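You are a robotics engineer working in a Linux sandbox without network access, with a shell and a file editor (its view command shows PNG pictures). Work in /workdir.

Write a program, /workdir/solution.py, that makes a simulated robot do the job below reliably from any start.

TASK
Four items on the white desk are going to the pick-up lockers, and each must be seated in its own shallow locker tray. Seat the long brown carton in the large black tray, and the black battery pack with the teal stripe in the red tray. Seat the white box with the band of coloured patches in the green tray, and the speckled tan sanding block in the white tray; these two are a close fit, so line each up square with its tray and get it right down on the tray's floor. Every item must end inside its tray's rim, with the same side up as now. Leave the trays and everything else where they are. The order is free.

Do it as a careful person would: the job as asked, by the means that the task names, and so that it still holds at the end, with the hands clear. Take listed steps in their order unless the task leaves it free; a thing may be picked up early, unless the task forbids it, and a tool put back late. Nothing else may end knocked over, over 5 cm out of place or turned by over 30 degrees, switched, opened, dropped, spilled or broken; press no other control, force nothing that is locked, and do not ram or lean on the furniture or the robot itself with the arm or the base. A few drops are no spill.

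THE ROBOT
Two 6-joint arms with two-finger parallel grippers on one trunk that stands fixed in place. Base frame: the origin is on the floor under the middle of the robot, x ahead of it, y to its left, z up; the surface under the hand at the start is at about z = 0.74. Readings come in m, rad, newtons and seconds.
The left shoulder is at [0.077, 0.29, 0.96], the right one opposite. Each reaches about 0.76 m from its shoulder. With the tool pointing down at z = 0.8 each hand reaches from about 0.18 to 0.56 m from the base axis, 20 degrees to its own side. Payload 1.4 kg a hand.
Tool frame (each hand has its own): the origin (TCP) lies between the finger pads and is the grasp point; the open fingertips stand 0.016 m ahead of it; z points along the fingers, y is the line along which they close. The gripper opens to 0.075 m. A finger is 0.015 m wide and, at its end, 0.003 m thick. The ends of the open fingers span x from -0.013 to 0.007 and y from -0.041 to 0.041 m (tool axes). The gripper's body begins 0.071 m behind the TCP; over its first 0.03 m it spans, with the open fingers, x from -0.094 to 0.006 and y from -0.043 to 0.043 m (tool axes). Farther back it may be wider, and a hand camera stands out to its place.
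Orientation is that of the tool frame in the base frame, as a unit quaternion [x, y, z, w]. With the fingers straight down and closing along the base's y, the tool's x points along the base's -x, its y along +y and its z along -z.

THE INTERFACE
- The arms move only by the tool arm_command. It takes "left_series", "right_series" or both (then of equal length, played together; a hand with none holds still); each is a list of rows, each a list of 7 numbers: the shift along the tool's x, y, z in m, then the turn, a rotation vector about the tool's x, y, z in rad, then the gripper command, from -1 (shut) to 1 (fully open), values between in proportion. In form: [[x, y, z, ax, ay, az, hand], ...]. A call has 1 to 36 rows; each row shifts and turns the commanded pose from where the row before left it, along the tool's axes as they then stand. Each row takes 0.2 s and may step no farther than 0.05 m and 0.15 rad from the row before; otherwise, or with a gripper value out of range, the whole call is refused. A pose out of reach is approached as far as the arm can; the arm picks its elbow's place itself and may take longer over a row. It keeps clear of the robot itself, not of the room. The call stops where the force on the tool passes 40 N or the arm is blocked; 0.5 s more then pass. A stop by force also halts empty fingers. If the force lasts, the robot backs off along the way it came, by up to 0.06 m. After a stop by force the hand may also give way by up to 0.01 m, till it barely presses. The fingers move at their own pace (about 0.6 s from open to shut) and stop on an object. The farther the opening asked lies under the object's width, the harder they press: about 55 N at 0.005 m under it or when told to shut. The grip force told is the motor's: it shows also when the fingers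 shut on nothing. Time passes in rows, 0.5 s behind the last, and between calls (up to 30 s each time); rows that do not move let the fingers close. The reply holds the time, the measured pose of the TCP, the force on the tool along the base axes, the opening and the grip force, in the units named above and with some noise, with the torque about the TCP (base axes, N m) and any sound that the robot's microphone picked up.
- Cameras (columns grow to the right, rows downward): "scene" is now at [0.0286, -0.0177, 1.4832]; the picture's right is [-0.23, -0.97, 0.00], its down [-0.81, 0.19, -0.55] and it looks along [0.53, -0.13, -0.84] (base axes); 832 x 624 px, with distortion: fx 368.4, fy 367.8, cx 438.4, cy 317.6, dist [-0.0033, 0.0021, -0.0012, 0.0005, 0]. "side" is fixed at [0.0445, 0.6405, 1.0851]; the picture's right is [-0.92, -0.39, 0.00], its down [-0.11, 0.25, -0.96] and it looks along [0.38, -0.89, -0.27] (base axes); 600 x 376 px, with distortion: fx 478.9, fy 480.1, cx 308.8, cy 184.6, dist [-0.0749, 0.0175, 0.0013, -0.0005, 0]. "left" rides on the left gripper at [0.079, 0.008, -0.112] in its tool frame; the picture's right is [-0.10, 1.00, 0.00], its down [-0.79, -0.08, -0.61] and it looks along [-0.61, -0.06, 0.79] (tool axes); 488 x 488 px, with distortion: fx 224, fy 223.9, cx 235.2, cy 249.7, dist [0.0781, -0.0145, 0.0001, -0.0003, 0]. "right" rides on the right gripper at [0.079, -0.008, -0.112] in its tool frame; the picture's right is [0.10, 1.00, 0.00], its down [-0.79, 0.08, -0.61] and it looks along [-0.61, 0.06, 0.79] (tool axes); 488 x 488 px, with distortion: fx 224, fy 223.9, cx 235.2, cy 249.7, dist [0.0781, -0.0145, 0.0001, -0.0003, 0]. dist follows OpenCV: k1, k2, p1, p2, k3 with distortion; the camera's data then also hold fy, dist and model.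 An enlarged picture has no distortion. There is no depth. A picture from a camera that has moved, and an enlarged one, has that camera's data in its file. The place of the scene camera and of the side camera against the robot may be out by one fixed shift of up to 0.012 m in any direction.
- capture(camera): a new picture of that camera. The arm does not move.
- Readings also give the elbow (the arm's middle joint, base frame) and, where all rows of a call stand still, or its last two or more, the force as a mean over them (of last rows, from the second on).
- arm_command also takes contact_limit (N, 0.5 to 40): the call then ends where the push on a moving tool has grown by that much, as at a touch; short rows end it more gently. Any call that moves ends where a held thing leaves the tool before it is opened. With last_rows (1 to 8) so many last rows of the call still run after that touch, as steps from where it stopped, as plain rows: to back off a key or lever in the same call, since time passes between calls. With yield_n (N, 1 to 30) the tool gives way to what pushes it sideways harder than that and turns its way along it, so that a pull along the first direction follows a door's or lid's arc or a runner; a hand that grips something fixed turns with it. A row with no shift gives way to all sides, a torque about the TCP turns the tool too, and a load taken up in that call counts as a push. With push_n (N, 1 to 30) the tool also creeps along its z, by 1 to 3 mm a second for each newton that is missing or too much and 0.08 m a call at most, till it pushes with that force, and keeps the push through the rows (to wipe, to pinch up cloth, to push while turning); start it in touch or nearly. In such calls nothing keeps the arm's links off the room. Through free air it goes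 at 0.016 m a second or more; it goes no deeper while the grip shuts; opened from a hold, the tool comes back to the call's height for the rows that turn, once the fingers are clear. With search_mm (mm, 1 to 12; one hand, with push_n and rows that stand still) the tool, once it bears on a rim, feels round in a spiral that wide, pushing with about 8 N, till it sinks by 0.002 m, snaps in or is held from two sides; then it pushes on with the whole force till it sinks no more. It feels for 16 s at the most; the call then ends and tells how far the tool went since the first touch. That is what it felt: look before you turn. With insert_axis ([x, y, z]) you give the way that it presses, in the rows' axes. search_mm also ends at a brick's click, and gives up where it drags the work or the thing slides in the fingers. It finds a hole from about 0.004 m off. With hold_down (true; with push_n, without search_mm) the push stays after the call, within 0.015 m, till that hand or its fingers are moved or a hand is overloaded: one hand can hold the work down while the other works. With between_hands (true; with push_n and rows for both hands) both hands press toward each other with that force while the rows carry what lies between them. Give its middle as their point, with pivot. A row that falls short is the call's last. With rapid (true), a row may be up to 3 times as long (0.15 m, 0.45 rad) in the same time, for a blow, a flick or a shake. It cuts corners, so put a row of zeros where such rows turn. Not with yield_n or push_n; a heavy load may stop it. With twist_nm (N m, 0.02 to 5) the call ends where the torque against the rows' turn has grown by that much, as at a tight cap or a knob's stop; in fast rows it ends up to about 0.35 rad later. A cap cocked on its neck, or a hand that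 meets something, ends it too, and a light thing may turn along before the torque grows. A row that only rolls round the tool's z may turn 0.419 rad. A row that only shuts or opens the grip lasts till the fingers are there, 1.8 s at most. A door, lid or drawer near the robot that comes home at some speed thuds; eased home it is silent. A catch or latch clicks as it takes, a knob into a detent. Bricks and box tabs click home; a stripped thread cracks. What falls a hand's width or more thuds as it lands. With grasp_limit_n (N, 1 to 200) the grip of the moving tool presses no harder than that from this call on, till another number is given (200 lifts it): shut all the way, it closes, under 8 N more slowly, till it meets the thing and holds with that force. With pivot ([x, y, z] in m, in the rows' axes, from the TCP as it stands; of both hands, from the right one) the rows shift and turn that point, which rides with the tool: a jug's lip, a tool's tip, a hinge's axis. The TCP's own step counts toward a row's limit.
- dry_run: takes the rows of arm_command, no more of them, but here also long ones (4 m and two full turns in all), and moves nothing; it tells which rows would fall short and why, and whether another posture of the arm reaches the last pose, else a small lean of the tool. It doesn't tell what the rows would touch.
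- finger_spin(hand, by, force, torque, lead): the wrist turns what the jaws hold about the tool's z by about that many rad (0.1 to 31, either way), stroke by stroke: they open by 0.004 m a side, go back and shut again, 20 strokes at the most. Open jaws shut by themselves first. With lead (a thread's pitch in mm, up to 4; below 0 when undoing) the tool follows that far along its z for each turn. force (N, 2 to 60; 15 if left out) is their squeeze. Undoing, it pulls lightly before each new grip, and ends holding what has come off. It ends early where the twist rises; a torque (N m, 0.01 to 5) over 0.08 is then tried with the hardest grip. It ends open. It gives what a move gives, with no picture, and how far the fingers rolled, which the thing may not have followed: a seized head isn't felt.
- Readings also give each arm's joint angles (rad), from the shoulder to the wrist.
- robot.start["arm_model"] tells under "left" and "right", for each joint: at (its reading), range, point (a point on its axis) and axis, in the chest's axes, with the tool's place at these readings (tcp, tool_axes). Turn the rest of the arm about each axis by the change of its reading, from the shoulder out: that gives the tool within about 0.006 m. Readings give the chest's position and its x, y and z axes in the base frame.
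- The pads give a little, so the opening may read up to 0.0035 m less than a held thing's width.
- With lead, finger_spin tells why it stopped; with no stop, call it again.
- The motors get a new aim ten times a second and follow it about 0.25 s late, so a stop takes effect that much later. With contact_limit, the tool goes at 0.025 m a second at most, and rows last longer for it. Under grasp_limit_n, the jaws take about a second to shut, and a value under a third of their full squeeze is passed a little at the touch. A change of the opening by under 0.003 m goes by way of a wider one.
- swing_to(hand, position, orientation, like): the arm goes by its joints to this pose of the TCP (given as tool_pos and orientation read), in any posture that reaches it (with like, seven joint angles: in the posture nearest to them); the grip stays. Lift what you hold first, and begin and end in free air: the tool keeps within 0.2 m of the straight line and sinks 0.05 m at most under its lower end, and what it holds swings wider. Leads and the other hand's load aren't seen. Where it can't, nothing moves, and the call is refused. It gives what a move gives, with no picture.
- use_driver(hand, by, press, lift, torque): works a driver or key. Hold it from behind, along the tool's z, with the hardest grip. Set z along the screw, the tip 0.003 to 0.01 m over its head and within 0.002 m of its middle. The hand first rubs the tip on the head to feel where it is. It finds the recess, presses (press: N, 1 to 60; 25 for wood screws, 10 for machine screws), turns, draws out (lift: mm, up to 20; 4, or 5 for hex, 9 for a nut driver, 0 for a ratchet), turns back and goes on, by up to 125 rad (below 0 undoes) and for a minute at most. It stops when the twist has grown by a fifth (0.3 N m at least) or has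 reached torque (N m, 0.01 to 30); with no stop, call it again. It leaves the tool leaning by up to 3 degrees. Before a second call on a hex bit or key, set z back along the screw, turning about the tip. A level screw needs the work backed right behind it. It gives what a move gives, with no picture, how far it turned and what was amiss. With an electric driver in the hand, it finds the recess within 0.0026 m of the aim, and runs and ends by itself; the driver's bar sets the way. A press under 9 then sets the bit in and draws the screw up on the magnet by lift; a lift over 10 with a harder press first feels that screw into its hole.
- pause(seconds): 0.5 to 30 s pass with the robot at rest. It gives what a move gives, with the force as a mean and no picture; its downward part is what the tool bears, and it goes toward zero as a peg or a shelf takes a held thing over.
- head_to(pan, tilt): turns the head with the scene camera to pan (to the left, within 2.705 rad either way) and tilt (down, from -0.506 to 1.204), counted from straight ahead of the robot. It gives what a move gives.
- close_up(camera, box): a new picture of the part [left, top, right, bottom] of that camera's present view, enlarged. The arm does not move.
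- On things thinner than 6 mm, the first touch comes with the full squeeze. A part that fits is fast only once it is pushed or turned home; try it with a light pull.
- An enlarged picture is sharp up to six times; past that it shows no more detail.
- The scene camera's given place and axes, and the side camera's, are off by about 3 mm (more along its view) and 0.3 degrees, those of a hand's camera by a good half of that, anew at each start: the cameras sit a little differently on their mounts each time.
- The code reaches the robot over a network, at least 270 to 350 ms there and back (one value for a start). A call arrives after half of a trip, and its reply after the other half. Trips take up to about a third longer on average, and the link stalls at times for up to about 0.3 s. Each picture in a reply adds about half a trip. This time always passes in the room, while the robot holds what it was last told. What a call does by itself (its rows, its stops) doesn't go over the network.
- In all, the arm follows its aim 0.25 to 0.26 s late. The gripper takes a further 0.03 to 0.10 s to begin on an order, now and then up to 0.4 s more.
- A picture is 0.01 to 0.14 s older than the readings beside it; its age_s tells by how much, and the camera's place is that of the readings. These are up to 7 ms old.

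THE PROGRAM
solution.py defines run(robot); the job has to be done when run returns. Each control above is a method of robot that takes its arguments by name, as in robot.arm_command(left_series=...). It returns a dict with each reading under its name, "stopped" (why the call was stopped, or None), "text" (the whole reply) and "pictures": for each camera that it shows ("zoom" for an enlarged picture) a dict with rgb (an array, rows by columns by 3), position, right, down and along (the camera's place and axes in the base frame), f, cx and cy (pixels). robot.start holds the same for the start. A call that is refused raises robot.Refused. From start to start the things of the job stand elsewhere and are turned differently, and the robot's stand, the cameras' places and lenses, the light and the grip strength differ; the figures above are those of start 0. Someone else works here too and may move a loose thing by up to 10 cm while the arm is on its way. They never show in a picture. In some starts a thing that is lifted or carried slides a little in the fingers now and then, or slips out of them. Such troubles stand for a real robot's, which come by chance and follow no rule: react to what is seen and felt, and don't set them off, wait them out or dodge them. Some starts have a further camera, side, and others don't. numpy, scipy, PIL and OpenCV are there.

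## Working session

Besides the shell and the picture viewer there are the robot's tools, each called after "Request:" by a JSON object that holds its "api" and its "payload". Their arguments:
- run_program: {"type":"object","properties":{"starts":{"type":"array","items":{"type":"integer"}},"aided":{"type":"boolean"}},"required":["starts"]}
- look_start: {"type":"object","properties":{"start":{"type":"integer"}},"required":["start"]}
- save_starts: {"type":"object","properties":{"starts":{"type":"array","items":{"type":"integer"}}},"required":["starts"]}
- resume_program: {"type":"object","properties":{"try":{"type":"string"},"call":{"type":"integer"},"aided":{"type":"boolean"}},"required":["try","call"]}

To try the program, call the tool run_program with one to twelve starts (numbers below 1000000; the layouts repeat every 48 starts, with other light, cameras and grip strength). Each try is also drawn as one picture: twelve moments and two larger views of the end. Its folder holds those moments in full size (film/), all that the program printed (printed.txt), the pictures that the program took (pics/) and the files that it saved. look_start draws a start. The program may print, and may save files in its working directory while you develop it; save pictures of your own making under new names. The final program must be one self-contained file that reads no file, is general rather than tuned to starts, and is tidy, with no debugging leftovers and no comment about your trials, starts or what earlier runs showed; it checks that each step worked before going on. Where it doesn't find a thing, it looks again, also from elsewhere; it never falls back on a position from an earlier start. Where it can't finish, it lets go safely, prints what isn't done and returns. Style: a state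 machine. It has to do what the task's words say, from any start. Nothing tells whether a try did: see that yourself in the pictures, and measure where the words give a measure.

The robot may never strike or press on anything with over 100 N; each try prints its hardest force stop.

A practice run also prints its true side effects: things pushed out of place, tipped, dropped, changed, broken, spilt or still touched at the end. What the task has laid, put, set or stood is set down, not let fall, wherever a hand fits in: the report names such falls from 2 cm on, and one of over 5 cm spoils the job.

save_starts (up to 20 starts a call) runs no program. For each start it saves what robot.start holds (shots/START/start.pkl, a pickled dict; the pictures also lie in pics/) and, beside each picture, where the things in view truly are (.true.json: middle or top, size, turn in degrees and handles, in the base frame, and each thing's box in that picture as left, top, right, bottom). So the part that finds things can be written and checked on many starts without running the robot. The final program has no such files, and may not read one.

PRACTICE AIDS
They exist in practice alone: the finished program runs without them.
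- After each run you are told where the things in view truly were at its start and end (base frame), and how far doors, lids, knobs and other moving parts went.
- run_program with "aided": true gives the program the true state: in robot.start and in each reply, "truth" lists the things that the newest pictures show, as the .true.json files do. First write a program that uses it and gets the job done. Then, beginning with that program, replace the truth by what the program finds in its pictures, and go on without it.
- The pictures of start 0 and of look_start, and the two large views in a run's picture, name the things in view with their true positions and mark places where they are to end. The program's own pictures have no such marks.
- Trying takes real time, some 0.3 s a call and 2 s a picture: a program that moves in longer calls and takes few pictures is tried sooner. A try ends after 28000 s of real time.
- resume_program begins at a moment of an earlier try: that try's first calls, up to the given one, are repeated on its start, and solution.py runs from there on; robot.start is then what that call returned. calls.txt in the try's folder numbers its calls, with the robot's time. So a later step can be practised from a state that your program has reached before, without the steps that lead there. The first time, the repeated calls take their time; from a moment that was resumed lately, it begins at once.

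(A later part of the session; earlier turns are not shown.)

```bash
cd /workdir && cat src/z_dev.py build.sh ed.py dev.py st.py; cat rl.py u2.py p5.py
```

```text
# ---- development hooks (not part of the final program)
import pickle, time, traceback
np.set_printoptions(precision=1, suppress=True, linewidth=200)
NAMES={'small carton':'carton','battery pack':'battery','box of colour swatches':'white box','sanding block':'sanding block','scrap tray':'black tray','reject tray':'red tray','pass tray':'green tray','bearing tray':'white tray'}
_OUT=open('out.txt','w'); _LOG=[]; _S={'t':0,'calls':0,'truth':None,'pic':None}
def _P(*a): print(*a,file=_OUT); _OUT.flush()
def _fmt(e): return f'{e[:3]*1000}mm {np.degrees(e[3:])}d'
class _Spy:
    def __init__(s,r):
        s._r=r; s.start=r.start; s.Refused=r.Refused
        if 'left' not in s.start.get('pictures',{}):
            r.pause(seconds=1.0); a,b=r.capture(camera='left'),r.capture(camera='right'); s.start={**r.start,**r.pause(seconds=0.5),'pictures':{**a['pictures'],**b['pictures']}}
    def __getattr__(s,n):
        f=getattr(s._r,n)
        def g(**k):
            try: r=f(**k)
            except s._r.Refused as e: _P('   REFUSED',n,e); raise
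            _S['calls']+=1; _S['t']=r.get('t',_S['t'])
            if r.get('stopped'): _P('   STOPPED',_S['calls'],r['stopped'],r['text'][:300])
            for key in r:
                if 'reach' in key or 'short' in key or 'sound' in key or 'heard' in key: _P('   KEY',_S['calls'],key,r[key])
            if n=='close_up': _S['pic']=r['pictures']['zoom']; _S['truth']=r.get('truth')
            return r
        return g
def _state(name):
    f=getattr(Job,name)
    def g(self):
        if name!='carry': _P(f'[{_S["calls"]} t={_S["t"]:.0f}] {name}',self.move.name if self.move and name not in('survey','choose') else '')
        t0=time.process_time(); r=f(self); m=self.move
        if name in('choose','approach') and m is not None and r is not None and r.__name__ in('approach','descend'):
            z=m.hold[:3,2]; sk=np.degrees(min(gap(m.pick,m.hold)[1],gap(END_FOR_END@m.pick,m.hold)[1]))
            _P(f'   plan {m.name} {m.arm.side} lean {np.degrees(np.arctan2(z[0],-z[2])):.0f} along {m.hold[0,3]*1000:.0f} z {m.hold[2,3]*1000:.0f} skew {sk:.0f} spare {m.arm.solve(self.desk.things[m.name]@m.pick)[1]*1000:.0f} cost {m.cost:.1f}','' if m.spot is None else f'relay {m.spot[:2,3]*1000}')
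        if name=='grasp': _P('   width',m.arm.opening,m.arm.reply[m.arm.side+'_grip_force'])
        if name=='survey': _P('   seated',sorted(self.seated),'unseen',self.unseen(),'hard',self.hard_to_see)
        return r
    g.__name__=name; setattr(Job,name,g)
for _n in 'survey search_by_hand choose approach descend grasp lift route carry back_off align seek_tray tuck_in lower release inspect put_back set_down_here withdraw recover'.split(): _state(_n)
_locate=Desk.locate_hand
def _locate_spy(self,view,expected,deviation,held):
    r=_locate(self,view,expected,deviation,held); _S['fits']=r.fits; _S['q']=r.quality; return r
Desk.locate_hand=_locate_spy
_look=Job.look
def _look_spy(self,arm,focus=None):
    before=dict(things=dict(self.desk.things),error=arm.error.copy(),hold=self.hold,last_seen=arm.last_seen,hard=set(self.hard_to_see))
    r=_look(self,arm,focus); n=self.move.name if self.move else None
    _LOG.append(dict(kind='look',call=_S['calls'],side=arm.side,pic=_S['pic'],truth=_S['truth'],before=before,things=dict(self.desk.things),error=arm.error.copy(),hold=self.hold,name=n,focus=focus,mount=arm.mount,opening=arm.opening,corner=self.desk.corner,reading=arm.reading))
    s=f'   look#{len(_LOG)-1} q={_S["q"]:.2f} err {_fmt(arm.error)} '+' '.join(f'{k[:2]}{k[-2:]}:{f.score:.2f}/{f.count:.0f}' for k,f in _S['fits'].items() if f.count>8)
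    if r: s+=f' MISSING {r}'
    _P(s)
    s=f'      lag {offset(arm.command,arm.reading)[:3]*1000} F {arm.reply[arm.side+"_wrist_force"]} w {arm.opening}'
    if self.hold is not None: s+=f' hold {self.hold[:3,3]*1000} d {_fmt(offset(self.hold,before["hold"]))}'
    if n in self.desk.things and TRAY_OF[n] in self.desk.things:
        loc=inverse(self.desk.things[TRAY_OF[n]])@self.desk.things[n]
        if np.linalg.norm(loc[:2,3])<0.04:
            s+=f' | in tray {loc[:3,3]*1000} yaw {np.degrees(fold(yaw_of(loc))):.1f} h {(corners_of(n,loc)[:4,2]-TRAY_FLOOR)*1000}'
            T={NAMES.get(t['name']):t for t in _S['truth'] or [] if 'centre' in t}
            if n in T and TRAY_OF[n] in T:
                tr=self.desk.things[TRAY_OF[n]]; c=np.array(T[n]['centre'])-T[TRAY_OF[n]]['centre']; c[2]=T[n]['centre'][2]-DESK_Z
                mine=apply(loc,UP*SHAPES[n].size[2]/2); s+=f' true-mine {(tr[:3,:3].T@c-mine)*1000}'
    _P(s); return r
Job.look=_look_spy
_search=Desk.search
def _search_spy(self,view,names,*a):
    before=dict(self.things); _search(self,view,names,*a)
    _LOG.append(dict(kind='search',call=_S['calls'],pic=_S['pic'],truth=_S['truth'],before=before,things=dict(self.things),corner=self.corner,names=list(names),camera=view.camera,mount=view.mount))
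    _P(f'   search#{len(_LOG)-1}',' '.join(f'{k[:2]}{k[-2:]}:{match(view,view.camera,k,f,self.things).score:.2f}'+(f'(MOVED {gap(f,before[k])[0]*1000:.0f})' if k in before and gap(f,before[k])[0]>0.008 else '') for k,f in self.things.items()))
Desk.search=_search_spy
_follow=Arm.follow
def _follow_spy(self,path,**o):
    self.settle(); a=self.tool; K=self.kinematics; q0=K.solve(self.reading)[0]; c0=K.solve(self.command)[0]; _follow(self,path,**o); self.settle(); e=offset(self.tool,path[-1])
    _MOVES.append(dict(side=self.side,q0=q0,c0=c0,q1=K.solve(self.reading)[0],c1=K.solve(self.command)[0],path=self.solve(path)[0],held=self.grip<0,t=_S['t'],F=self.reply[self.side+"_wrist_force"]))
    if VERBOSE: _P(f'        mv {len(path)} {offset(path[-1],a)[:3]*1000} miss {_fmt(e)} sag {np.degrees(self.sag)} F {self.reply[self.side+"_wrist_force"]}')
Arm.follow=_follow_spy
SABOTAGE=False; _done=set(); _align=Job.align
def align(self):
    r=_align(self); m=self.move
    if SABOTAGE and r.__name__ in('lower','tuck_in') and self.base and m.name not in _done:
        _done.add(m.name); rng=np.random.default_rng(int(_S['t']*10)); room=(np.array(SHAPES[self.base].size[:2])-SHAPES[m.name].size[:2])/2
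        d=np.zeros(3); k=rng.integers(2); d[k]=(room[k]+rng.uniform(0.003,0.018))*rng.choice([-1,1]); d[2]=SHAPES[self.base].size[2]+0.004; yaw=rng.uniform(-15,15)
        _P('   SABOTAGE',d*1000,yaw); m.arm.steer(self.destination()@pose(d)@turned(yaw=yaw)@self.hold,0.003); m.arm.set_opening(FULL_OPENING); return self.recover
    return r
Job.align=align
VERBOSE=True; _MOVES=[]
SURVEY_ONLY=False
if SURVEY_ONLY:
    def _survey_only(self):
        for arm in self.arms: arm.park()
        for angles in self.HEAD_VIEWS[:2]:
            v=self.head_view(angles)
            _LOG.append(dict(kind='search',call=_S['calls'],pic=_S['pic'],truth=_S['truth'],before={},things={},corner=None,names=list(SHAPES),camera=v.camera,mount=v.mount))
    Job.run=_survey_only
def run(robot):
    try: Job(_Spy(robot)).run()
    except Exception: _P(traceback.format_exc()); print(traceback.format_exc()[-900:])
    finally:
        _P('END calls',_S['calls'],'t',_S['t'],'cpu',time.process_time()); pickle.dump(_LOG,open('log.pkl','wb')); pickle.dump(_MOVES,open('moves.pkl','wb'))
ONLY=()
if ONLY: Job.ORDER=ONLY
#!/bin/bash
cd /workdir
if [ "$1" = final ]; then cat src/[a-y]_*.py > solution.py; else cat src/[a-z]_*.py > solution.py; fi
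python -c "import ast;ast.parse(open('solution.py').read())" && wc -l solution.py
def sub(path, old, new, count=1):
    s=open(path).read(); assert s.count(old)>=1,(path,old); open(path,'w').write(s.replace(old,new) if count==0 else s.replace(old,new,count))
import glob, pickle, time, json, os
for f in sorted(glob.glob('/workdir/src/[a-y]_*.py')): exec(compile(open(f).read(),f,'exec'))
np.set_printoptions(precision=4,suppress=True,linewidth=200)
NAMES={'small carton':'carton','battery pack':'battery','box of colour swatches':'white box','sanding block':'sanding block','scrap tray':'black tray','reject tray':'red tray','pass tray':'green tray','bearing tray':'white tray'}
def truth_poses(tr,T=None):
    T={} if T is None else T
    for t in tr or []:
        if t['name'] in NAMES and 'centre' in t:
            n=NAMES[t['name']]; T[n]=flat_pose(*t['centre'][:2],np.radians(t['yaw']+(90 if n=='battery' else 0)),t['centre'][2]-SHAPES[n].size[2]/2 if t['foot_top_z'][0]>0.7415 else 0.74)
    return T
def draw(view,camera,things,scale=1,col=(0,255,255),img=None):
    im=cv2.resize(view.rgb[:,:,::-1].astype('uint8'),None,fx=scale,fy=scale,interpolation=cv2.INTER_CUBIC) if img is None else img
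    if img is None and view.hidden.any():
        cs,_=cv2.findContours(cv2.resize(view.hidden,None,fx=scale,fy=scale,interpolation=0),cv2.RETR_LIST,cv2.CHAIN_APPROX_SIMPLE); cv2.drawContours(im,cs,-1,(255,100,0),1)
    for n,f in things.items():
        P=Pieces(view,camera,{n:f},things)
        for p,t in zip(P.pixels,P.tangent):
            a,b=[tuple(np.rint(((p+s*t*0.4+0.5)*scale-0.5)*16).astype(int).tolist()) for s in(-1,1)]
            cv2.line(im,a,b,col,1,cv2.LINE_AA,4)
    return im
def tile(ims,cols):
    h=max(i.shape[0] for i in ims); w=max(i.shape[1] for i in ims)
    ims=[np.pad(i,((0,h-i.shape[0]),(0,w-i.shape[1]),(0,0))) for i in ims]
    while len(ims)%cols: ims.append(ims[0]*0)
    return np.vstack([np.hstack(ims[i:i+cols]) for i in range(0,len(ims),cols)])
def perr(a,b):
    return np.r_[(a[:3,3]-b[:3,3])*1000,np.degrees(fold(yaw_of(a)-yaw_of(b)))].round(1)
def shot_truth(s):
    T={}
    for f in glob.glob(f'/workdir/shots/{s}/pics/*.true.json'):
        tr=json.load(open(f))['things']; truth_poses(tr,T)
        for t in tr:
            if 'top' in t and t['name'] in NAMES and NAMES[t['name']] not in T: T[NAMES[t['name']]]=flat_pose(*t['top'][:2],np.radians(t['yaw']))
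    return T
def load(run): return pickle.load(open(f'/workdir/runs/{run}/log.pkl','rb'))
def entry_view(e):
    if e['kind']=='search':
        v=View(e['pic'],e['mount']); v.camera=e['camera']; return v,v.camera
    v=View(e['pic'],e['mount']); hide_palm(v); hide_fingers(v,e['opening'])
    return v,nudged(v.camera@inverse(v.mount),e['error'])@v.mount
def show(L,idx,cols=3,scale=1,gamma=0.75,out='v/a.png',overlay=True):
    ims=[]
    for i in idx:
        v,c=entry_view(L[i]); v.rgb=255*(v.rgb/255)**gamma; im=draw(v,c,L[i]['things'] if overlay else {},scale=scale); cv2.putText(im,str(i),(5,20),0,0.7,(0,0,255),2); ims.append(im)
    cv2.imwrite(out,tile(ims,cols))
import sys,glob,re
for d in sorted(glob.glob(f'/workdir/runs/{sys.argv[1]}*/out.txt'),key=lambda p:int(re.search(r'start(\d+)',p).group(1))):
    o=[];L=open(d).read().split('\n')
    for l in L:
        m=re.match(r'\[(\d+) t=(\d+)\] (\w+)',l)
        if m:
            s=m.group(3)
            if s in('seek_tray','back_off','put_back','set_down_here','withdraw','recover','search_by_hand'): o.append(f'{s.upper()}@{m.group(1)}')
            if s=='align' and last=='lower': o.append(f'REALIGN@{m.group(1)}')
            last=s
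        elif l.startswith('   plan') and last=='approach':
            w=l.split(); i=w.index('lean'); o.append(f'{w[i-2][-5:]}:{w[i-1][0]}{w[i+1]}/s{w[i+7]}/r{w[i+9]}/c{float(w[i+11]):.0f}'+('>' if 'relay' in l else ''))
        elif 'MISSING' in l: o.append(re.search(r'look#\d+',l).group(0)+l[l.index('MISSING')+7:])
        elif re.search('STOPPED|REFUSED|KEY|Traceback|SABOTAGE',l): o.append('!'+l.strip()[:60])
        elif 'MOVED' in l: o+=re.findall(r'\w+:[\d.]+\(MOVED \d+\)',l)
        elif l.startswith('END'): o.append(l[:30])
    q=[float(x) for x in re.findall(r' q=([\d.]+)','\n'.join(L))]
    print(d.split('/')[-2],' '.join(o),f'qmin {min(q):.2f}' if q else '')
# replay looks offline with the current source: python rl.py run idx...
from dev import *
import sys
class FakeArm:
    pass
def replay(e):
    b=e['before']; J=Job.__new__(Job); J.desk=Desk(); J.desk.corner=e['corner']; J.desk.things=dict(b['things']); J.hard_to_see=set(b['hard']); J.hold=b['hold']
    a=Arm.__new__(Arm); a.side=e['side']; a.error=b['error'].copy(); a.last_seen=b['last_seen']; a.mount=e['mount']
    a.reply={a.side+'_orientation':Rotation.from_matrix(e['reading'][:3,:3]).as_quat(),a.side+'_tool_pos':e['reading'][:3,3],a.side+'_grip_width':e['opening']}
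    def picture():
        v=View(e['pic'],a.mount); v.camera=a.tool@a.mount; hide_palm(v); return v
    a.picture=picture; J.move=Move(e['name'],a,None,None,None,0)
    miss=J.look(a,e['focus']); return J,a,miss
if __name__=='__main__':
    np.set_printoptions(precision=1)
    for run in sys.argv[1].split(','):
        L=load(run); idx=[int(x) for x in sys.argv[2:]] or range(len(L)); n=0
        for i in idx:
            e=L[i]
            if e['kind']!='look': continue
            J,a,m=replay(e); d=a.error-e['error']; c=a.error-e['before']['error']; n+=1
            if len(sys.argv)>2 or np.abs(d[:3]).max()>.0015 or np.abs(d[3:]).max()>.012 or not a.located: print(run,i,e['name'],'held' if e['hold'] is not None else '',a.located,'vs old',d[:3]*1000,np.degrees(d[3:]),'vs before',c[:3]*1000,np.degrees(c[3:]),m)
        print(run,n,'looks')
from dev import *
import sys
np.set_printoptions(precision=1)
class R: pass
run,i=sys.argv[1],int(sys.argv[2])
L=load(run); e=L[i]; n=e['name']
r=R(); r.start=pickle.load(open(f'shots/13/start.pkl','rb')); a=Arm(r,e['side']); a.error=e['error']
d=Desk(); d.corner=e['corner']; d.things=dict(e['things']); P=Planner(d,n); hold=e['hold']; print('corner',d.corner*1000, a.kinematics.base*1000)
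tool=nudged(e['reading'],a.error)
for flip in (0,1):
    c,it=P.seatings(a,hold[None],slice(flip,None,2),60); print(flip,c,(inverse(d.things[TRAY_OF[n]])@it[0])[:3,3]*1000)
    ob=d.obstacles(n,TRAY_OF[n]); ap,ab=clearances(a,it@hold,0.06,ob); print(dict(zip(ob,(ap[0]*1000).round(1))),ab*1000)
    if np.isfinite(c[0]):
        print('carry',P.carry(a,hold,tool@inverse(hold),it[0]) is not None)
        ob=d.obstacles(n)
        for h in (0.0,0.028,0.037,0.051,0.07,0.09):
            t=a.drawn_in(with_clear_underside(n,it[0],h)@hold); ap,ab=clearances(a,t[None],0.058,ob); print(h,{k:v for k,v in zip(ob,(ap[0]*1000).round(1).tolist()) if v<30})
from dev import *
import sys
class R: pass
lay=pickle.load(open('layouts.pkl','rb'))
r=R(); r.start=pickle.load(open('shots/13/start.pkl','rb')); arms=[Arm(r,h) for h in('left','right')]
for s in [int(x) for x in sys.argv[1:]] or sorted(lay):
    d=Desk(); d.corner,T=lay[s]; d.things=dict(T)
    o=f'{s:2d} '; t0=time.time()
    for n in('white box','sanding block','carton','battery'):
        o+=n[-3:]+':'
        for leg in range(3):
            P=Planner(d,n); m=P.best_move(arms,arms,relay=leg==0)
            if m is None: o+=' NONE'; break
            z=m.hold[:3,2]; sk=np.degrees(min(gap(m.pick,m.hold)[1],gap(END_FOR_END@m.pick,m.hold)[1]))
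            o+=f' {m.arm.side[0]}{np.degrees(np.arctan2(z[0],-z[2])):.0f}/{m.hold[0,3]*1000:.0f}/s{sk:.0f}/r{m.arm.solve(d.things[n]@m.pick)[1]*1000:.0f} c{m.cost:.0f}'
            if m.spot is None:
                seat=P.seatings(m.arm,m.hold[None])[1][0]; ob={k:v for k,v in d.obstacles().items() if k=='tent'}
                t=clearances(m.arm,(seat@m.hold)[None],0.06,ob)[0][0,0]; o+=f' T{t*1000:.0f}' if t<0.015 else ''
                d.things[n]=flat_pose(*seat[:2,3],yaw_of(seat),.744); break
            d.things[n]=m.spot; o+=' >'
        o+=' | '
    print(o,f'{time.time()-t0:.0f}s',flush=True)
```

```bash
cd /workdir && cat src/b_vision.py src/d_hand.py
```

```text
# ---------------------------------------------------------------- pictures and edge models

class View:
    """An enlarged picture with its camera; the camera's x, y, z are right, down and along.
    mount is the camera's pose on what carries it."""

    def __init__(self, picture, mount=None):
        self.mount = pose() if mount is None else mount
        self.rgb = np.ascontiguousarray(picture["rgb"]).astype(np.float32)
        self.smooth = cv2.GaussianBlur(self.rgb, (0, 0), 0.8)
        self.focal = float(picture["f"])
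        self.centre = np.array([picture["cx"], picture["cy"]], float)
        axes = np.column_stack([picture["right"], picture["down"], picture["along"]])
        self.camera = pose(picture["position"], Rotation.from_matrix(axes).as_matrix())
        self.hidden = np.zeros(self.rgb.shape[:2], np.uint8)
        brightest = np.maximum(np.percentile(self.smooth[::2, ::2, :2], 99.5, axis=(0, 1)), 200)
        self.glare = np.all(self.smooth[..., :2] > brightest - 12, axis=2).astype(np.float32)
        self._colours = {}

    @property
    def carrier(self):
        return self.camera @ inverse(self.mount)

    def project(self, points, camera=None):
        camera = self.camera if camera is None else camera
        local = (np.asarray(points) - camera[:3, 3]) @ camera[:3, :3]
        return self.centre + self.focal * local[..., :2] / np.maximum(local[..., 2:], 1e-3)

    def shows(self, pixels, border=3):
        height, width = self.hidden.shape
        u, v = np.rint(pixels).astype(int).T
        inside = (u >= border) & (u < width - border) & (v >= border) & (v < height - border)
        return inside & (self.hidden[np.clip(v, 0, height - 1), np.clip(u, 0, width - 1)] == 0)

    def colour(self, name):
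        """How much each pixel looks like the named thing, from 0 to 1."""
        if not self._colours:
            self._colours = colour_maps(cv2.GaussianBlur(self.rgb, (0, 0), 1.5))
        return self._colours[name]

    def side_colour(self, name, axis):
        """The same for an item's ends (axis 0) or long sides, which keep their colour where glare bleaches
        its top.  The coloured patches cover both ends of the white box, but only one of its long sides."""
        if name == "white box":
            return 1 - self.colour("carton") if axis else self.colour("patches")
        return self.colour("stripe" if name == "battery" else "carton")


def ramp(values, low, high):
    return np.clip((values - low) / (high - low), 0, 1).astype(np.float32)


def colour_maps(rgb):
    """Colour likelihoods.  The light's tint is taken, for each brightness, from the pale pixels."""
    top = rgb.max(axis=2)
    pale = rgb.min(axis=2) > 0.72 * top
    levels, tints = [], []
    for level in range(60, 256, 15):
        band = rgb[::2, ::2][(pale & (np.abs(top - level) < 12))[::2, ::2]]
        if len(band) > 150:
            levels.append(level)
            tints.append(np.median(band / band.max(axis=1, keepdims=True), axis=0))
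    if levels:
        rgb = rgb / np.dstack([np.interp(top, levels, channel) for channel in np.transpose(tints)])
    red, green, blue = np.moveaxis(rgb.astype(np.float32), 2, 0)
    top = rgb.max(axis=2) + 8
    vivid = 1 - (rgb.min(axis=2) + 8) / top
    warmth = (red - blue) / top
    yellowish = ramp((green - blue) / (np.abs(red - blue) + 3), 0.15, 0.3) * ramp(red - green, -4, 2)
    brown = yellowish * ramp(warmth, 0.25, 0.4)
    white = ramp(vivid, 0.3, 0.15) * ramp(top, 50, 80) * ramp(red - blue, 30, 15)
    teal = (np.minimum(green, blue * 1.25) - red) / top * ramp((green - blue) / top, -0.1, 0)
    shaded = ramp(top / cv2.dilate(top, np.ones((31, 31))), 0.8, 0.6)
    return {
        "carton": brown,
        "sanding block": yellowish * ramp(red - blue, 5, 14) * ramp(top, 90, 140),
        "battery": np.maximum(ramp(top, 225, 165) * ramp(vivid, 0.45, 0.3), ramp(teal, 0.1, 0.25)),
        "stripe": np.maximum(ramp(teal, 0.0, 0.1), ramp(top, 36, 24)),
        "white box": white,
        "patches": np.maximum.reduce([ramp(vivid, 0.08, 0.18), ramp(top, 110, 70), shaded]) * (1 - brown),
        "black tray": ramp(top, 85, 55) * ramp(vivid, 0.5, 0.35),
        "red tray": ramp((red - np.maximum(green, blue)) / top, 0.4, 0.55),
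        "green tray": ramp((green - np.maximum(red, blue)) / top, 0.15, 0.3),
        "white tray": white,
    }


def sample(image, pixels):
    grid = np.asarray(pixels, np.float32).reshape(-1, pixels.shape[-2], 2)
    values = cv2.remap(image, grid, None, cv2.INTER_LINEAR, borderMode=cv2.BORDER_REPLICATE)
    return values.reshape(pixels.shape[:-1] + image.shape[2:])


class EdgeModel:
    """Short pieces of a thing's edges, about the middle of its underside."""
    PIECE = 0.007

    def __init__(self, shape):
        half, height = np.array(shape.size[:2]) / 2, shape.size[2]
        walls = []
        for axis, sign in itertools.product((0, 1), (-1, 1)):
            out = sign * np.eye(3)[axis]
            walls.append((out * half[axis], np.eye(3)[1 - axis] * (half[1 - axis] - shape.corner - 0.001), out))
        if shape.corner > 0.005:
            for angle in np.radians(np.arange(22.5, 360, 45)):
                out = np.array([np.cos(angle), np.sin(angle), 0])
                centre = np.sign(out) * np.r_[half - shape.corner, 0]
                walls.append((centre + out * shape.corner * 0.98, np.cross(UP, out) * shape.corner * 0.35, out))
        edges = []
        for foot, reach, out in walls:
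            edges.append((foot + UP * height, reach, UP, out, shape.upper, True))
            edges.append((foot, reach, -UP, out, shape.lower, True))
            edges += [(foot + UP * z, reach, out, out, 0.0, False) for z in shape.lines]
            if shape.hollow:
                edges.append((foot - out * TRAY_WALL + UP * height, reach, UP, -out, shape.upper, False))
        if not shape.hollow:
            for x, y in itertools.product((-1, 1), repeat=2):
                edges.append(((x * half[0], y * half[1], height / 2), UP * (height / 2 - shape.upper - 0.001),
                              (x, 0, 0), (0, y, 0), shape.corner, True))
        rows = []
        for middle, reach, *rest in edges:
            count = max(1, round(2 * np.linalg.norm(reach) / self.PIECE))
            rows += [np.hstack([middle + reach * ((2 * k + 1) / count - 1), reach / count, *rest])
                     for k in range(count)]
        self.point, self.half_piece, self.face_a, self.face_b, self.radius, outer = np.split(
            np.array(rows), [3, 6, 9, 12, 13], axis=1)
        self.distinct = outer[:, 0] * shape.distinct
        grid = np.array(list(itertools.product(np.linspace(-0.8, 0.8, 7), np.linspace(-0.75, 0.75, 5))))
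        self.top = np.c_[grid * half, np.full(len(grid), TRAY_FLOOR if shape.hollow else height)]
        self.sides, self.side_normals = np.stack([(foot + along * reach + UP * shape.band, out)
                                                  for foot, reach, out in walls[:4]
                                                  for along in np.linspace(-0.8, 0.8, 9)], axis=1)

    def seen_from(self, eye):
        """Which pieces face the eye, where their rounded edges appear, how crisp they are,
        and how surely the thing's colour ends at them."""
        sight = unit(eye - self.point)
        a = np.sum(sight * self.face_a, axis=1, keepdims=True)
        b = np.sum(sight * self.face_b, axis=1, keepdims=True)
        crease = (a > 0) & (b > 0)
        normal = unit(np.where(crease, self.face_a + self.face_b, np.abs(b) * self.face_a + np.abs(a) * self.face_b))
        points = self.point + self.radius * (normal - self.face_a - self.face_b)
        crisp = np.where(crease, 1 / (1 + (self.radius / 0.002) ** 2), 1.0)
        return (np.maximum(a, b) > 0.06)[:, 0], points, crisp[:, 0], self.distinct * ~crease[:, 0]


MODELS = {name: EdgeModel(shape) for name, shape in SHAPES.items()}


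def solids(name):
    """The boxes (low corner, high corner) that make up a thing."""
    length, width, height = SHAPES[name].size
    x, y, w = length / 2, width / 2, TRAY_WALL
    if not SHAPES[name].hollow:
        return [((-x, -y, 0), (x, y, height))]
    return [((-x, -y, 0), (w - x, y, height)), ((x - w, -y, 0), (x, y, height)),
            ((-x, -y, 0), (x, w - y, height)), ((-x, y - w, 0), (x, y, height))]


def covered(points, eye, things):
    """Which points lie behind one of the things (name: pose), seen from the eye."""
    result = np.zeros(len(points), bool)
    for name, frame in things.items():
        local = inverse(frame)
        start, end = apply(local, points), apply(local, eye)
        way = np.where(np.abs(end - start) < 1e-9, 1e-9, end - start)
        grow = 0.0 if SHAPES[name].hollow else 0.0008
        for low, high in solids(name):
            a, b = (np.array(low) - grow - start) / way, (np.array(high) + grow - start) / way
            near, far = np.minimum(a, b).max(axis=1), np.maximum(a, b).min(axis=1)
            result |= (near < far) & (far > 0) & (near < 1)
    return result


class Pieces:
    """The edge pieces of some things (name: pose) that a view shows, and the picture's edges beside them."""

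    def __init__(self, view, camera, things, occluders):
        parts = []
        everything = {**occluders, **things}
        for index, (name, frame) in enumerate(things.items()):
            model = MODELS[name]
            keep, points, crisp, distinct = model.seen_from(apply(inverse(frame), camera[:3, 3]))
            world = apply(frame, points)
            first, last = (view.project(apply(frame, points + s * model.half_piece), camera) for s in (-1, 1))
            keep &= view.shows(first) & view.shows(last) & (np.linalg.norm(last - first, axis=1) > 2)
            keep &= (world - camera[:3, 3]) @ camera[:3, 2] > 0.02
            if keep.any():
                keep &= ~covered(world, camera[:3, 3], without(everything, name))
            normal = unit(last - first) @ np.array([[0.0, 1.0], [-1.0, 0.0]])
            middle = view.project(apply(frame, UP * SHAPES[name].size[2] / 2), camera)
            normal *= np.where(np.sum(normal * (first - middle), axis=1, keepdims=True) < 0, -1, 1)
            parts.append([part[keep] for part in (np.full(len(keep), index), points, world, crisp, distinct,
                                                  (last - first) / 2, normal)])
        (self.owner, self.points, self.world, self.crisp, self.distinct,
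         self.tangent, self.normal) = map(np.concatenate, zip(*parts))
        self.pixels = view.project(self.world, camera)
        self.view, self.names = view, list(things)
        self.places = self.strength = None

    def __len__(self):
        return len(self.points)

    def search(self, reach):
        """Finds the edges within reach pixels across each piece: their places and strengths."""
        across = np.arange(-reach - 4, reach + 5, dtype=float)
        along = np.linspace(-1, 1, 7)
        grid = (self.pixels[:, None, None] + along[:, None, None] * self.tangent[:, None, None]
                + across[:, None] * self.normal[:, None, None])
        profile = sample(self.view.smooth, grid).mean(axis=1)
        slope = (profile[:, 2:] - profile[:, :-2]) / 2
        size = np.sqrt(np.mean(slope ** 2, axis=2))
        sharp = np.sqrt(np.mean((slope[:, 3:-3] - (slope[:, :-6] + slope[:, 6:]) / 2) ** 2, axis=2))
        before, here, after = size[:, 2:-4], size[:, 3:-3], size[:, 4:-2]
        contrast = np.minimum(here, sharp) * ((here > before) & (here >= after))
        strength = contrast ** 2 / (contrast ** 2 + 1.0) * (0.55 + 0.45 * contrast / (contrast + 8))
        for index in np.unique(self.owner[self.distinct > 0]):
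            own = self.owner == index
            colour = sample(self.view.colour(self.names[index]), grid[own, 3])
            ends_here = ramp(colour[:, 1:-7] - colour[:, 7:-1], 0.0, 0.5)
            strength[own] *= 1 - self.distinct[own, None] * (1 - ends_here)
        places = across[4:-4] + np.clip((after - before) / (2 * (2 * here - before - after) + 1e-6), -0.5, 0.5)
        best = np.argsort(-strength, axis=1)[:, :10]
        self.places = np.take_along_axis(places, best, 1)
        self.strength = np.take_along_axis(strength, best, 1)

    def slopes(self, world, camera, origin):
        """Pixels that each piece moves across itself for a nudge of its thing about the origin."""
        local = apply(inverse(camera), world)
        depth = local[:, 2:]
        slope = np.c_[self.normal, -np.sum(self.normal * local[:, :2] / depth, axis=1)]
        slope = slope * self.view.focal / depth @ camera[:3, :3].T
        return np.c_[slope, np.cross(world - origin, slope)]


@dataclass
class Guess:
    """A pose to be refined, with the pose expected beforehand and its spread."""
    pose: np.ndarray
    spread: np.ndarray
    prior: np.ndarray = None

    def __post_init__(self):
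        if self.prior is None:
            self.prior = self.pose


FIXED = spread(1e-6, 1e-4)


def best_step(pieces, slopes, deviation):
    """An annealed random search for the nudge that puts the most pieces on strong edges."""
    random = np.random.default_rng(0)
    typical = np.sqrt(np.mean((slopes * deviation) ** 2) * 6)
    reach = int(np.clip(3 * typical, 6, 50))
    pieces.search(reach)
    ticks = np.arange(-reach - 2, reach + 2.25, 0.5)
    steps = random.normal(size=(2500, 6)) * deviation
    steps[0] = 0
    rows = np.arange(len(pieces))
    for width in np.geomspace(max(1.5, typical / 4), 1.1, 5):
        nearness = np.exp(-0.5 * ((ticks[:, None] - pieces.places[:, None]) / width) ** 2)
        table = ((pieces.strength[:, None] ** 2 * nearness).max(axis=2) * pieces.crisp[:, None]).astype(np.float32)
        table[:, [0, -1]] = 0
        columns = np.clip((steps @ slopes.T - ticks[0]) * 2 + 0.5, 0, len(ticks) - 1).astype(int)
        score = table[rows, columns].mean(axis=1) - 0.002 * np.sum((steps / deviation) ** 2, axis=1)
        parents = steps[np.argsort(-score)[:50]]
        firmness = slopes.T @ slopes / len(pieces) / (0.5 * width) ** 2 + np.diag(4 / deviation ** 2)
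        scatter = np.linalg.inv(np.linalg.cholesky(firmness))
        steps = np.vstack([parents, np.repeat(parents, 24, axis=0) + random.normal(size=(1200, 6)) @ scatter])
    return parents[0]


def seek_thing(view, camera, name, frame, deviation, occluders):
    pieces = Pieces(view, camera, {name: frame}, occluders)
    if len(pieces) < 6:
        return frame
    return nudged(frame, best_step(pieces, pieces.slopes(pieces.world, camera, frame[:3, 3]), deviation))


def seek_carrier(view, carrier, deviation, things, occluders):
    camera = carrier @ view.mount
    pieces = Pieces(view, camera, things, occluders)
    if len(pieces) < 6:
        return carrier
    return nudged(carrier, best_step(pieces, -pieces.slopes(pieces.world, camera, carrier[:3, 3]), deviation))


def fit_edges(view, carrier, guesses, occluders, widths=(1.6, 1.0)):
    """Refines the guesses for the camera's carrier and the things together, in place, until the things'
    edges lie on those of the picture.  widths: the blur (pixels) allowed in each round."""
    unknowns = [carrier] + list(guesses.values())
    stiffness = np.concatenate([1 / guess.spread ** 2 for guess in unknowns])
    for width in widths:
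        things = {name: guess.pose for name, guess in guesses.items()}
        pieces = Pieces(view, carrier.pose @ view.mount, things, occluders)
        if not len(pieces):
            return
        pieces.search(int(2.5 * width + 2))
        for _ in range(4):
            camera = carrier.pose @ view.mount
            frames = np.array([guess.pose for guess in unknowns[1:]])[pieces.owner]
            world = np.einsum("nij,nj->ni", frames[:, :3, :3], pieces.points) + frames[:, :3, 3]
            moved = np.sum((view.project(world, camera) - pieces.pixels) * pieces.normal, axis=1)
            misses = pieces.places - moved[:, None]
            odds = pieces.strength ** 2 * np.exp(-0.5 * (misses / width) ** 2)
            total = odds.sum(axis=1) + 1e-12
            weight = pieces.crisp * total / (total + 0.08) / (width ** 2 + 0.5)
            rows = np.zeros((len(pieces), len(unknowns), 6))
            rows[:, 0] = -pieces.slopes(world, camera, carrier.pose[:3, 3])
            rows[np.arange(len(pieces)), pieces.owner + 1] = pieces.slopes(world, camera, frames[:, :3, 3])
            rows = rows.reshape(len(pieces), -1)
            pull = stiffness * np.concatenate([offset(guess.prior, guess.pose) for guess in unknowns])
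            pull += rows.T @ (weight * (odds * misses).sum(axis=1) / total)
            steps = np.linalg.solve(np.diag(stiffness) + rows.T @ (rows * weight[:, None]), pull)
            for guess, step in zip(unknowns, steps.reshape(-1, 6)):
                guess.pose = nudged(guess.pose, step)


@dataclass
class Match:
    """How well a thing fits a picture: the shares of its edges and of its colour that are found,
    and how many of its edge pieces are in sight."""
    edges: float
    colour: float
    count: float

    @property
    def score(self):
        return self.edges * min(1.0, 0.4 + self.colour)

    @property
    def certainty(self):
        return self.score * min(1.0, self.count / 25)


def colour_share(view, camera, name, frame, occluders):
    """The share of a thing that shows its colour.  An item is judged by its sides as well as by its top,
    which is left out where the lamp bleaches it or, at a flat angle, is mirrored in it."""
    model, eye = MODELS[name], apply(inverse(frame), camera[:3, 3])
    top, sides = (view.project(apply(frame, points), camera) for points in (model.top, model.sides))

    def share(colour, points, weights):
        world = apply(frame, points)
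        weights = weights * view.shows(view.project(world, camera))
        weights = weights * ~covered(world, camera[:3, 3], without(occluders, name))
        return float(np.average(colour, weights=weights)) if np.count_nonzero(weights) > 4 else 1.0

    top_colour, unbleached = sample(view.colour(name), top), (sample(view.glare, top) < 0.5) | (name not in PALE)
    if SHAPES[name].hollow:
        filled = any(TRAY_OF.get(item) == name and np.linalg.norm((place - frame)[:2, 3]) < 0.03
                     for item, place in occluders.items())
        return 1.0 if filled else share(top_colour, model.top, unbleached)
    side_colour = np.where(model.side_normals[:, 0], *(sample(view.side_colour(name, axis), sides) for axis in (0, 1)))
    facing = np.sum(unit(eye - model.sides) * model.side_normals, axis=1)
    return min(share(top_colour, model.top, unbleached & (unit(eye - model.top)[:, 2] > 0.62)),
               share(side_colour, model.sides, np.maximum(facing - 0.2, 0)))


def match(view, camera, name, frame, occluders):
    pieces = Pieces(view, camera, {name: frame}, occluders)
    if len(pieces) < 4:
        return Match(0.0, 0.0, 0.0)
    pieces.search(4)
    found, weights = (pieces.strength * np.exp(-0.5 * (pieces.places / 1.3) ** 2)).max(axis=1), pieces.crisp
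    if name in TRAY_OF:
        bleached = np.minimum(*(sample(view.glare, pieces.pixels + way * pieces.normal) for way in (-4, 4)))
        weights = weights * (1 - 0.65 * bleached)
    return Match(float(np.average(found, weights=weights)), colour_share(view, camera, name, frame, occluders),
                 float(weights.sum()))


def settle_on_edges(view, carrier, name, frame, deviation, occluders):
    """The best pose of one thing near the given one, and how well it fits."""
    camera = carrier @ view.mount
    guess = Guess(seek_thing(view, camera, name, frame, deviation, occluders), 2 * deviation, frame)
    fit_edges(view, Guess(carrier, FIXED), {name: guess}, occluders)
    return guess.pose, match(view, camera, name, guess.pose, occluders)


def level_spread(shift, turn_degrees):
    return spread((shift, shift, 1e-6), (1e-4, 1e-4, turn_degrees))


def fill_hull(mask, pixels):
    cv2.fillConvexPoly(mask, cv2.convexHull(np.rint(np.clip(pixels, -5000, 5000)).astype(np.int32)), 1)


# ---------------------------------------------------------------- the gripper's shape (tool axes)

FULL_OPENING = 0.075
FINGER_FRONT = 0.007
# Cuts across a finger: their z, the x of the slanted back edge, and the finger's thickness.
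FINGER_SECTIONS = ((0.016, -0.010, 0.003), (0.006, -0.021, 0.005), (-0.008, -0.036, 0.010),
                   (-0.024, -0.053, 0.020), (-0.036, -0.066, 0.032), (-0.066, -0.094, 0.034))


def finger_outline(opening, side):
    return np.array([[(x, side * (opening / 2 + y), z) for x in (back, FINGER_FRONT) for y in (0, thickness)]
                     for z, back, thickness in FINGER_SECTIONS])


def hand_spheres(opening):
    """Rows of x, y, z and radius that outline the fingers, the gripper's body and its camera."""
    fingers = np.vstack([finger_outline(opening, side).reshape(-1, 3) for side in (-1, 1)])
    body = [(x, y, -0.09, 0.02) for x in (-0.076, -0.044, -0.012) for y in (-0.028, 0, 0.028)]
    rest = [(-0.044, 0, -0.13, 0.038), (-0.044, 0, -0.166, 0.04), (0.04, 0, -0.125, 0.01), (0.088, 0, -0.123, 0.02)]
    return np.vstack([np.c_[fingers, np.zeros(len(fingers))], body, rest])


def hide(view, hulls, angle=0.02):
    """Marks the part of a hand camera's view that some convex bodies cover, and an angle round them."""
    mask, margin = np.zeros_like(view.hidden), 2 * int(view.focal * angle) + 1
    for hull in hulls:
        fill_hull(mask, view.project(hull, view.mount))
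    view.hidden |= cv2.dilate(mask, np.ones((margin, margin), np.uint8))


def hide_palm(view):
    hide(view, [list(itertools.product((-0.094, 0.014), (-0.055, 0.055), (-0.062, -0.10)))])


def hide_fingers(view, opening):
    outlines = [finger_outline(opening, side) for side in (-1, 1)]
    hide(view, [np.vstack(pair) for sections in outlines for pair in zip(sections, sections[1:])])
```

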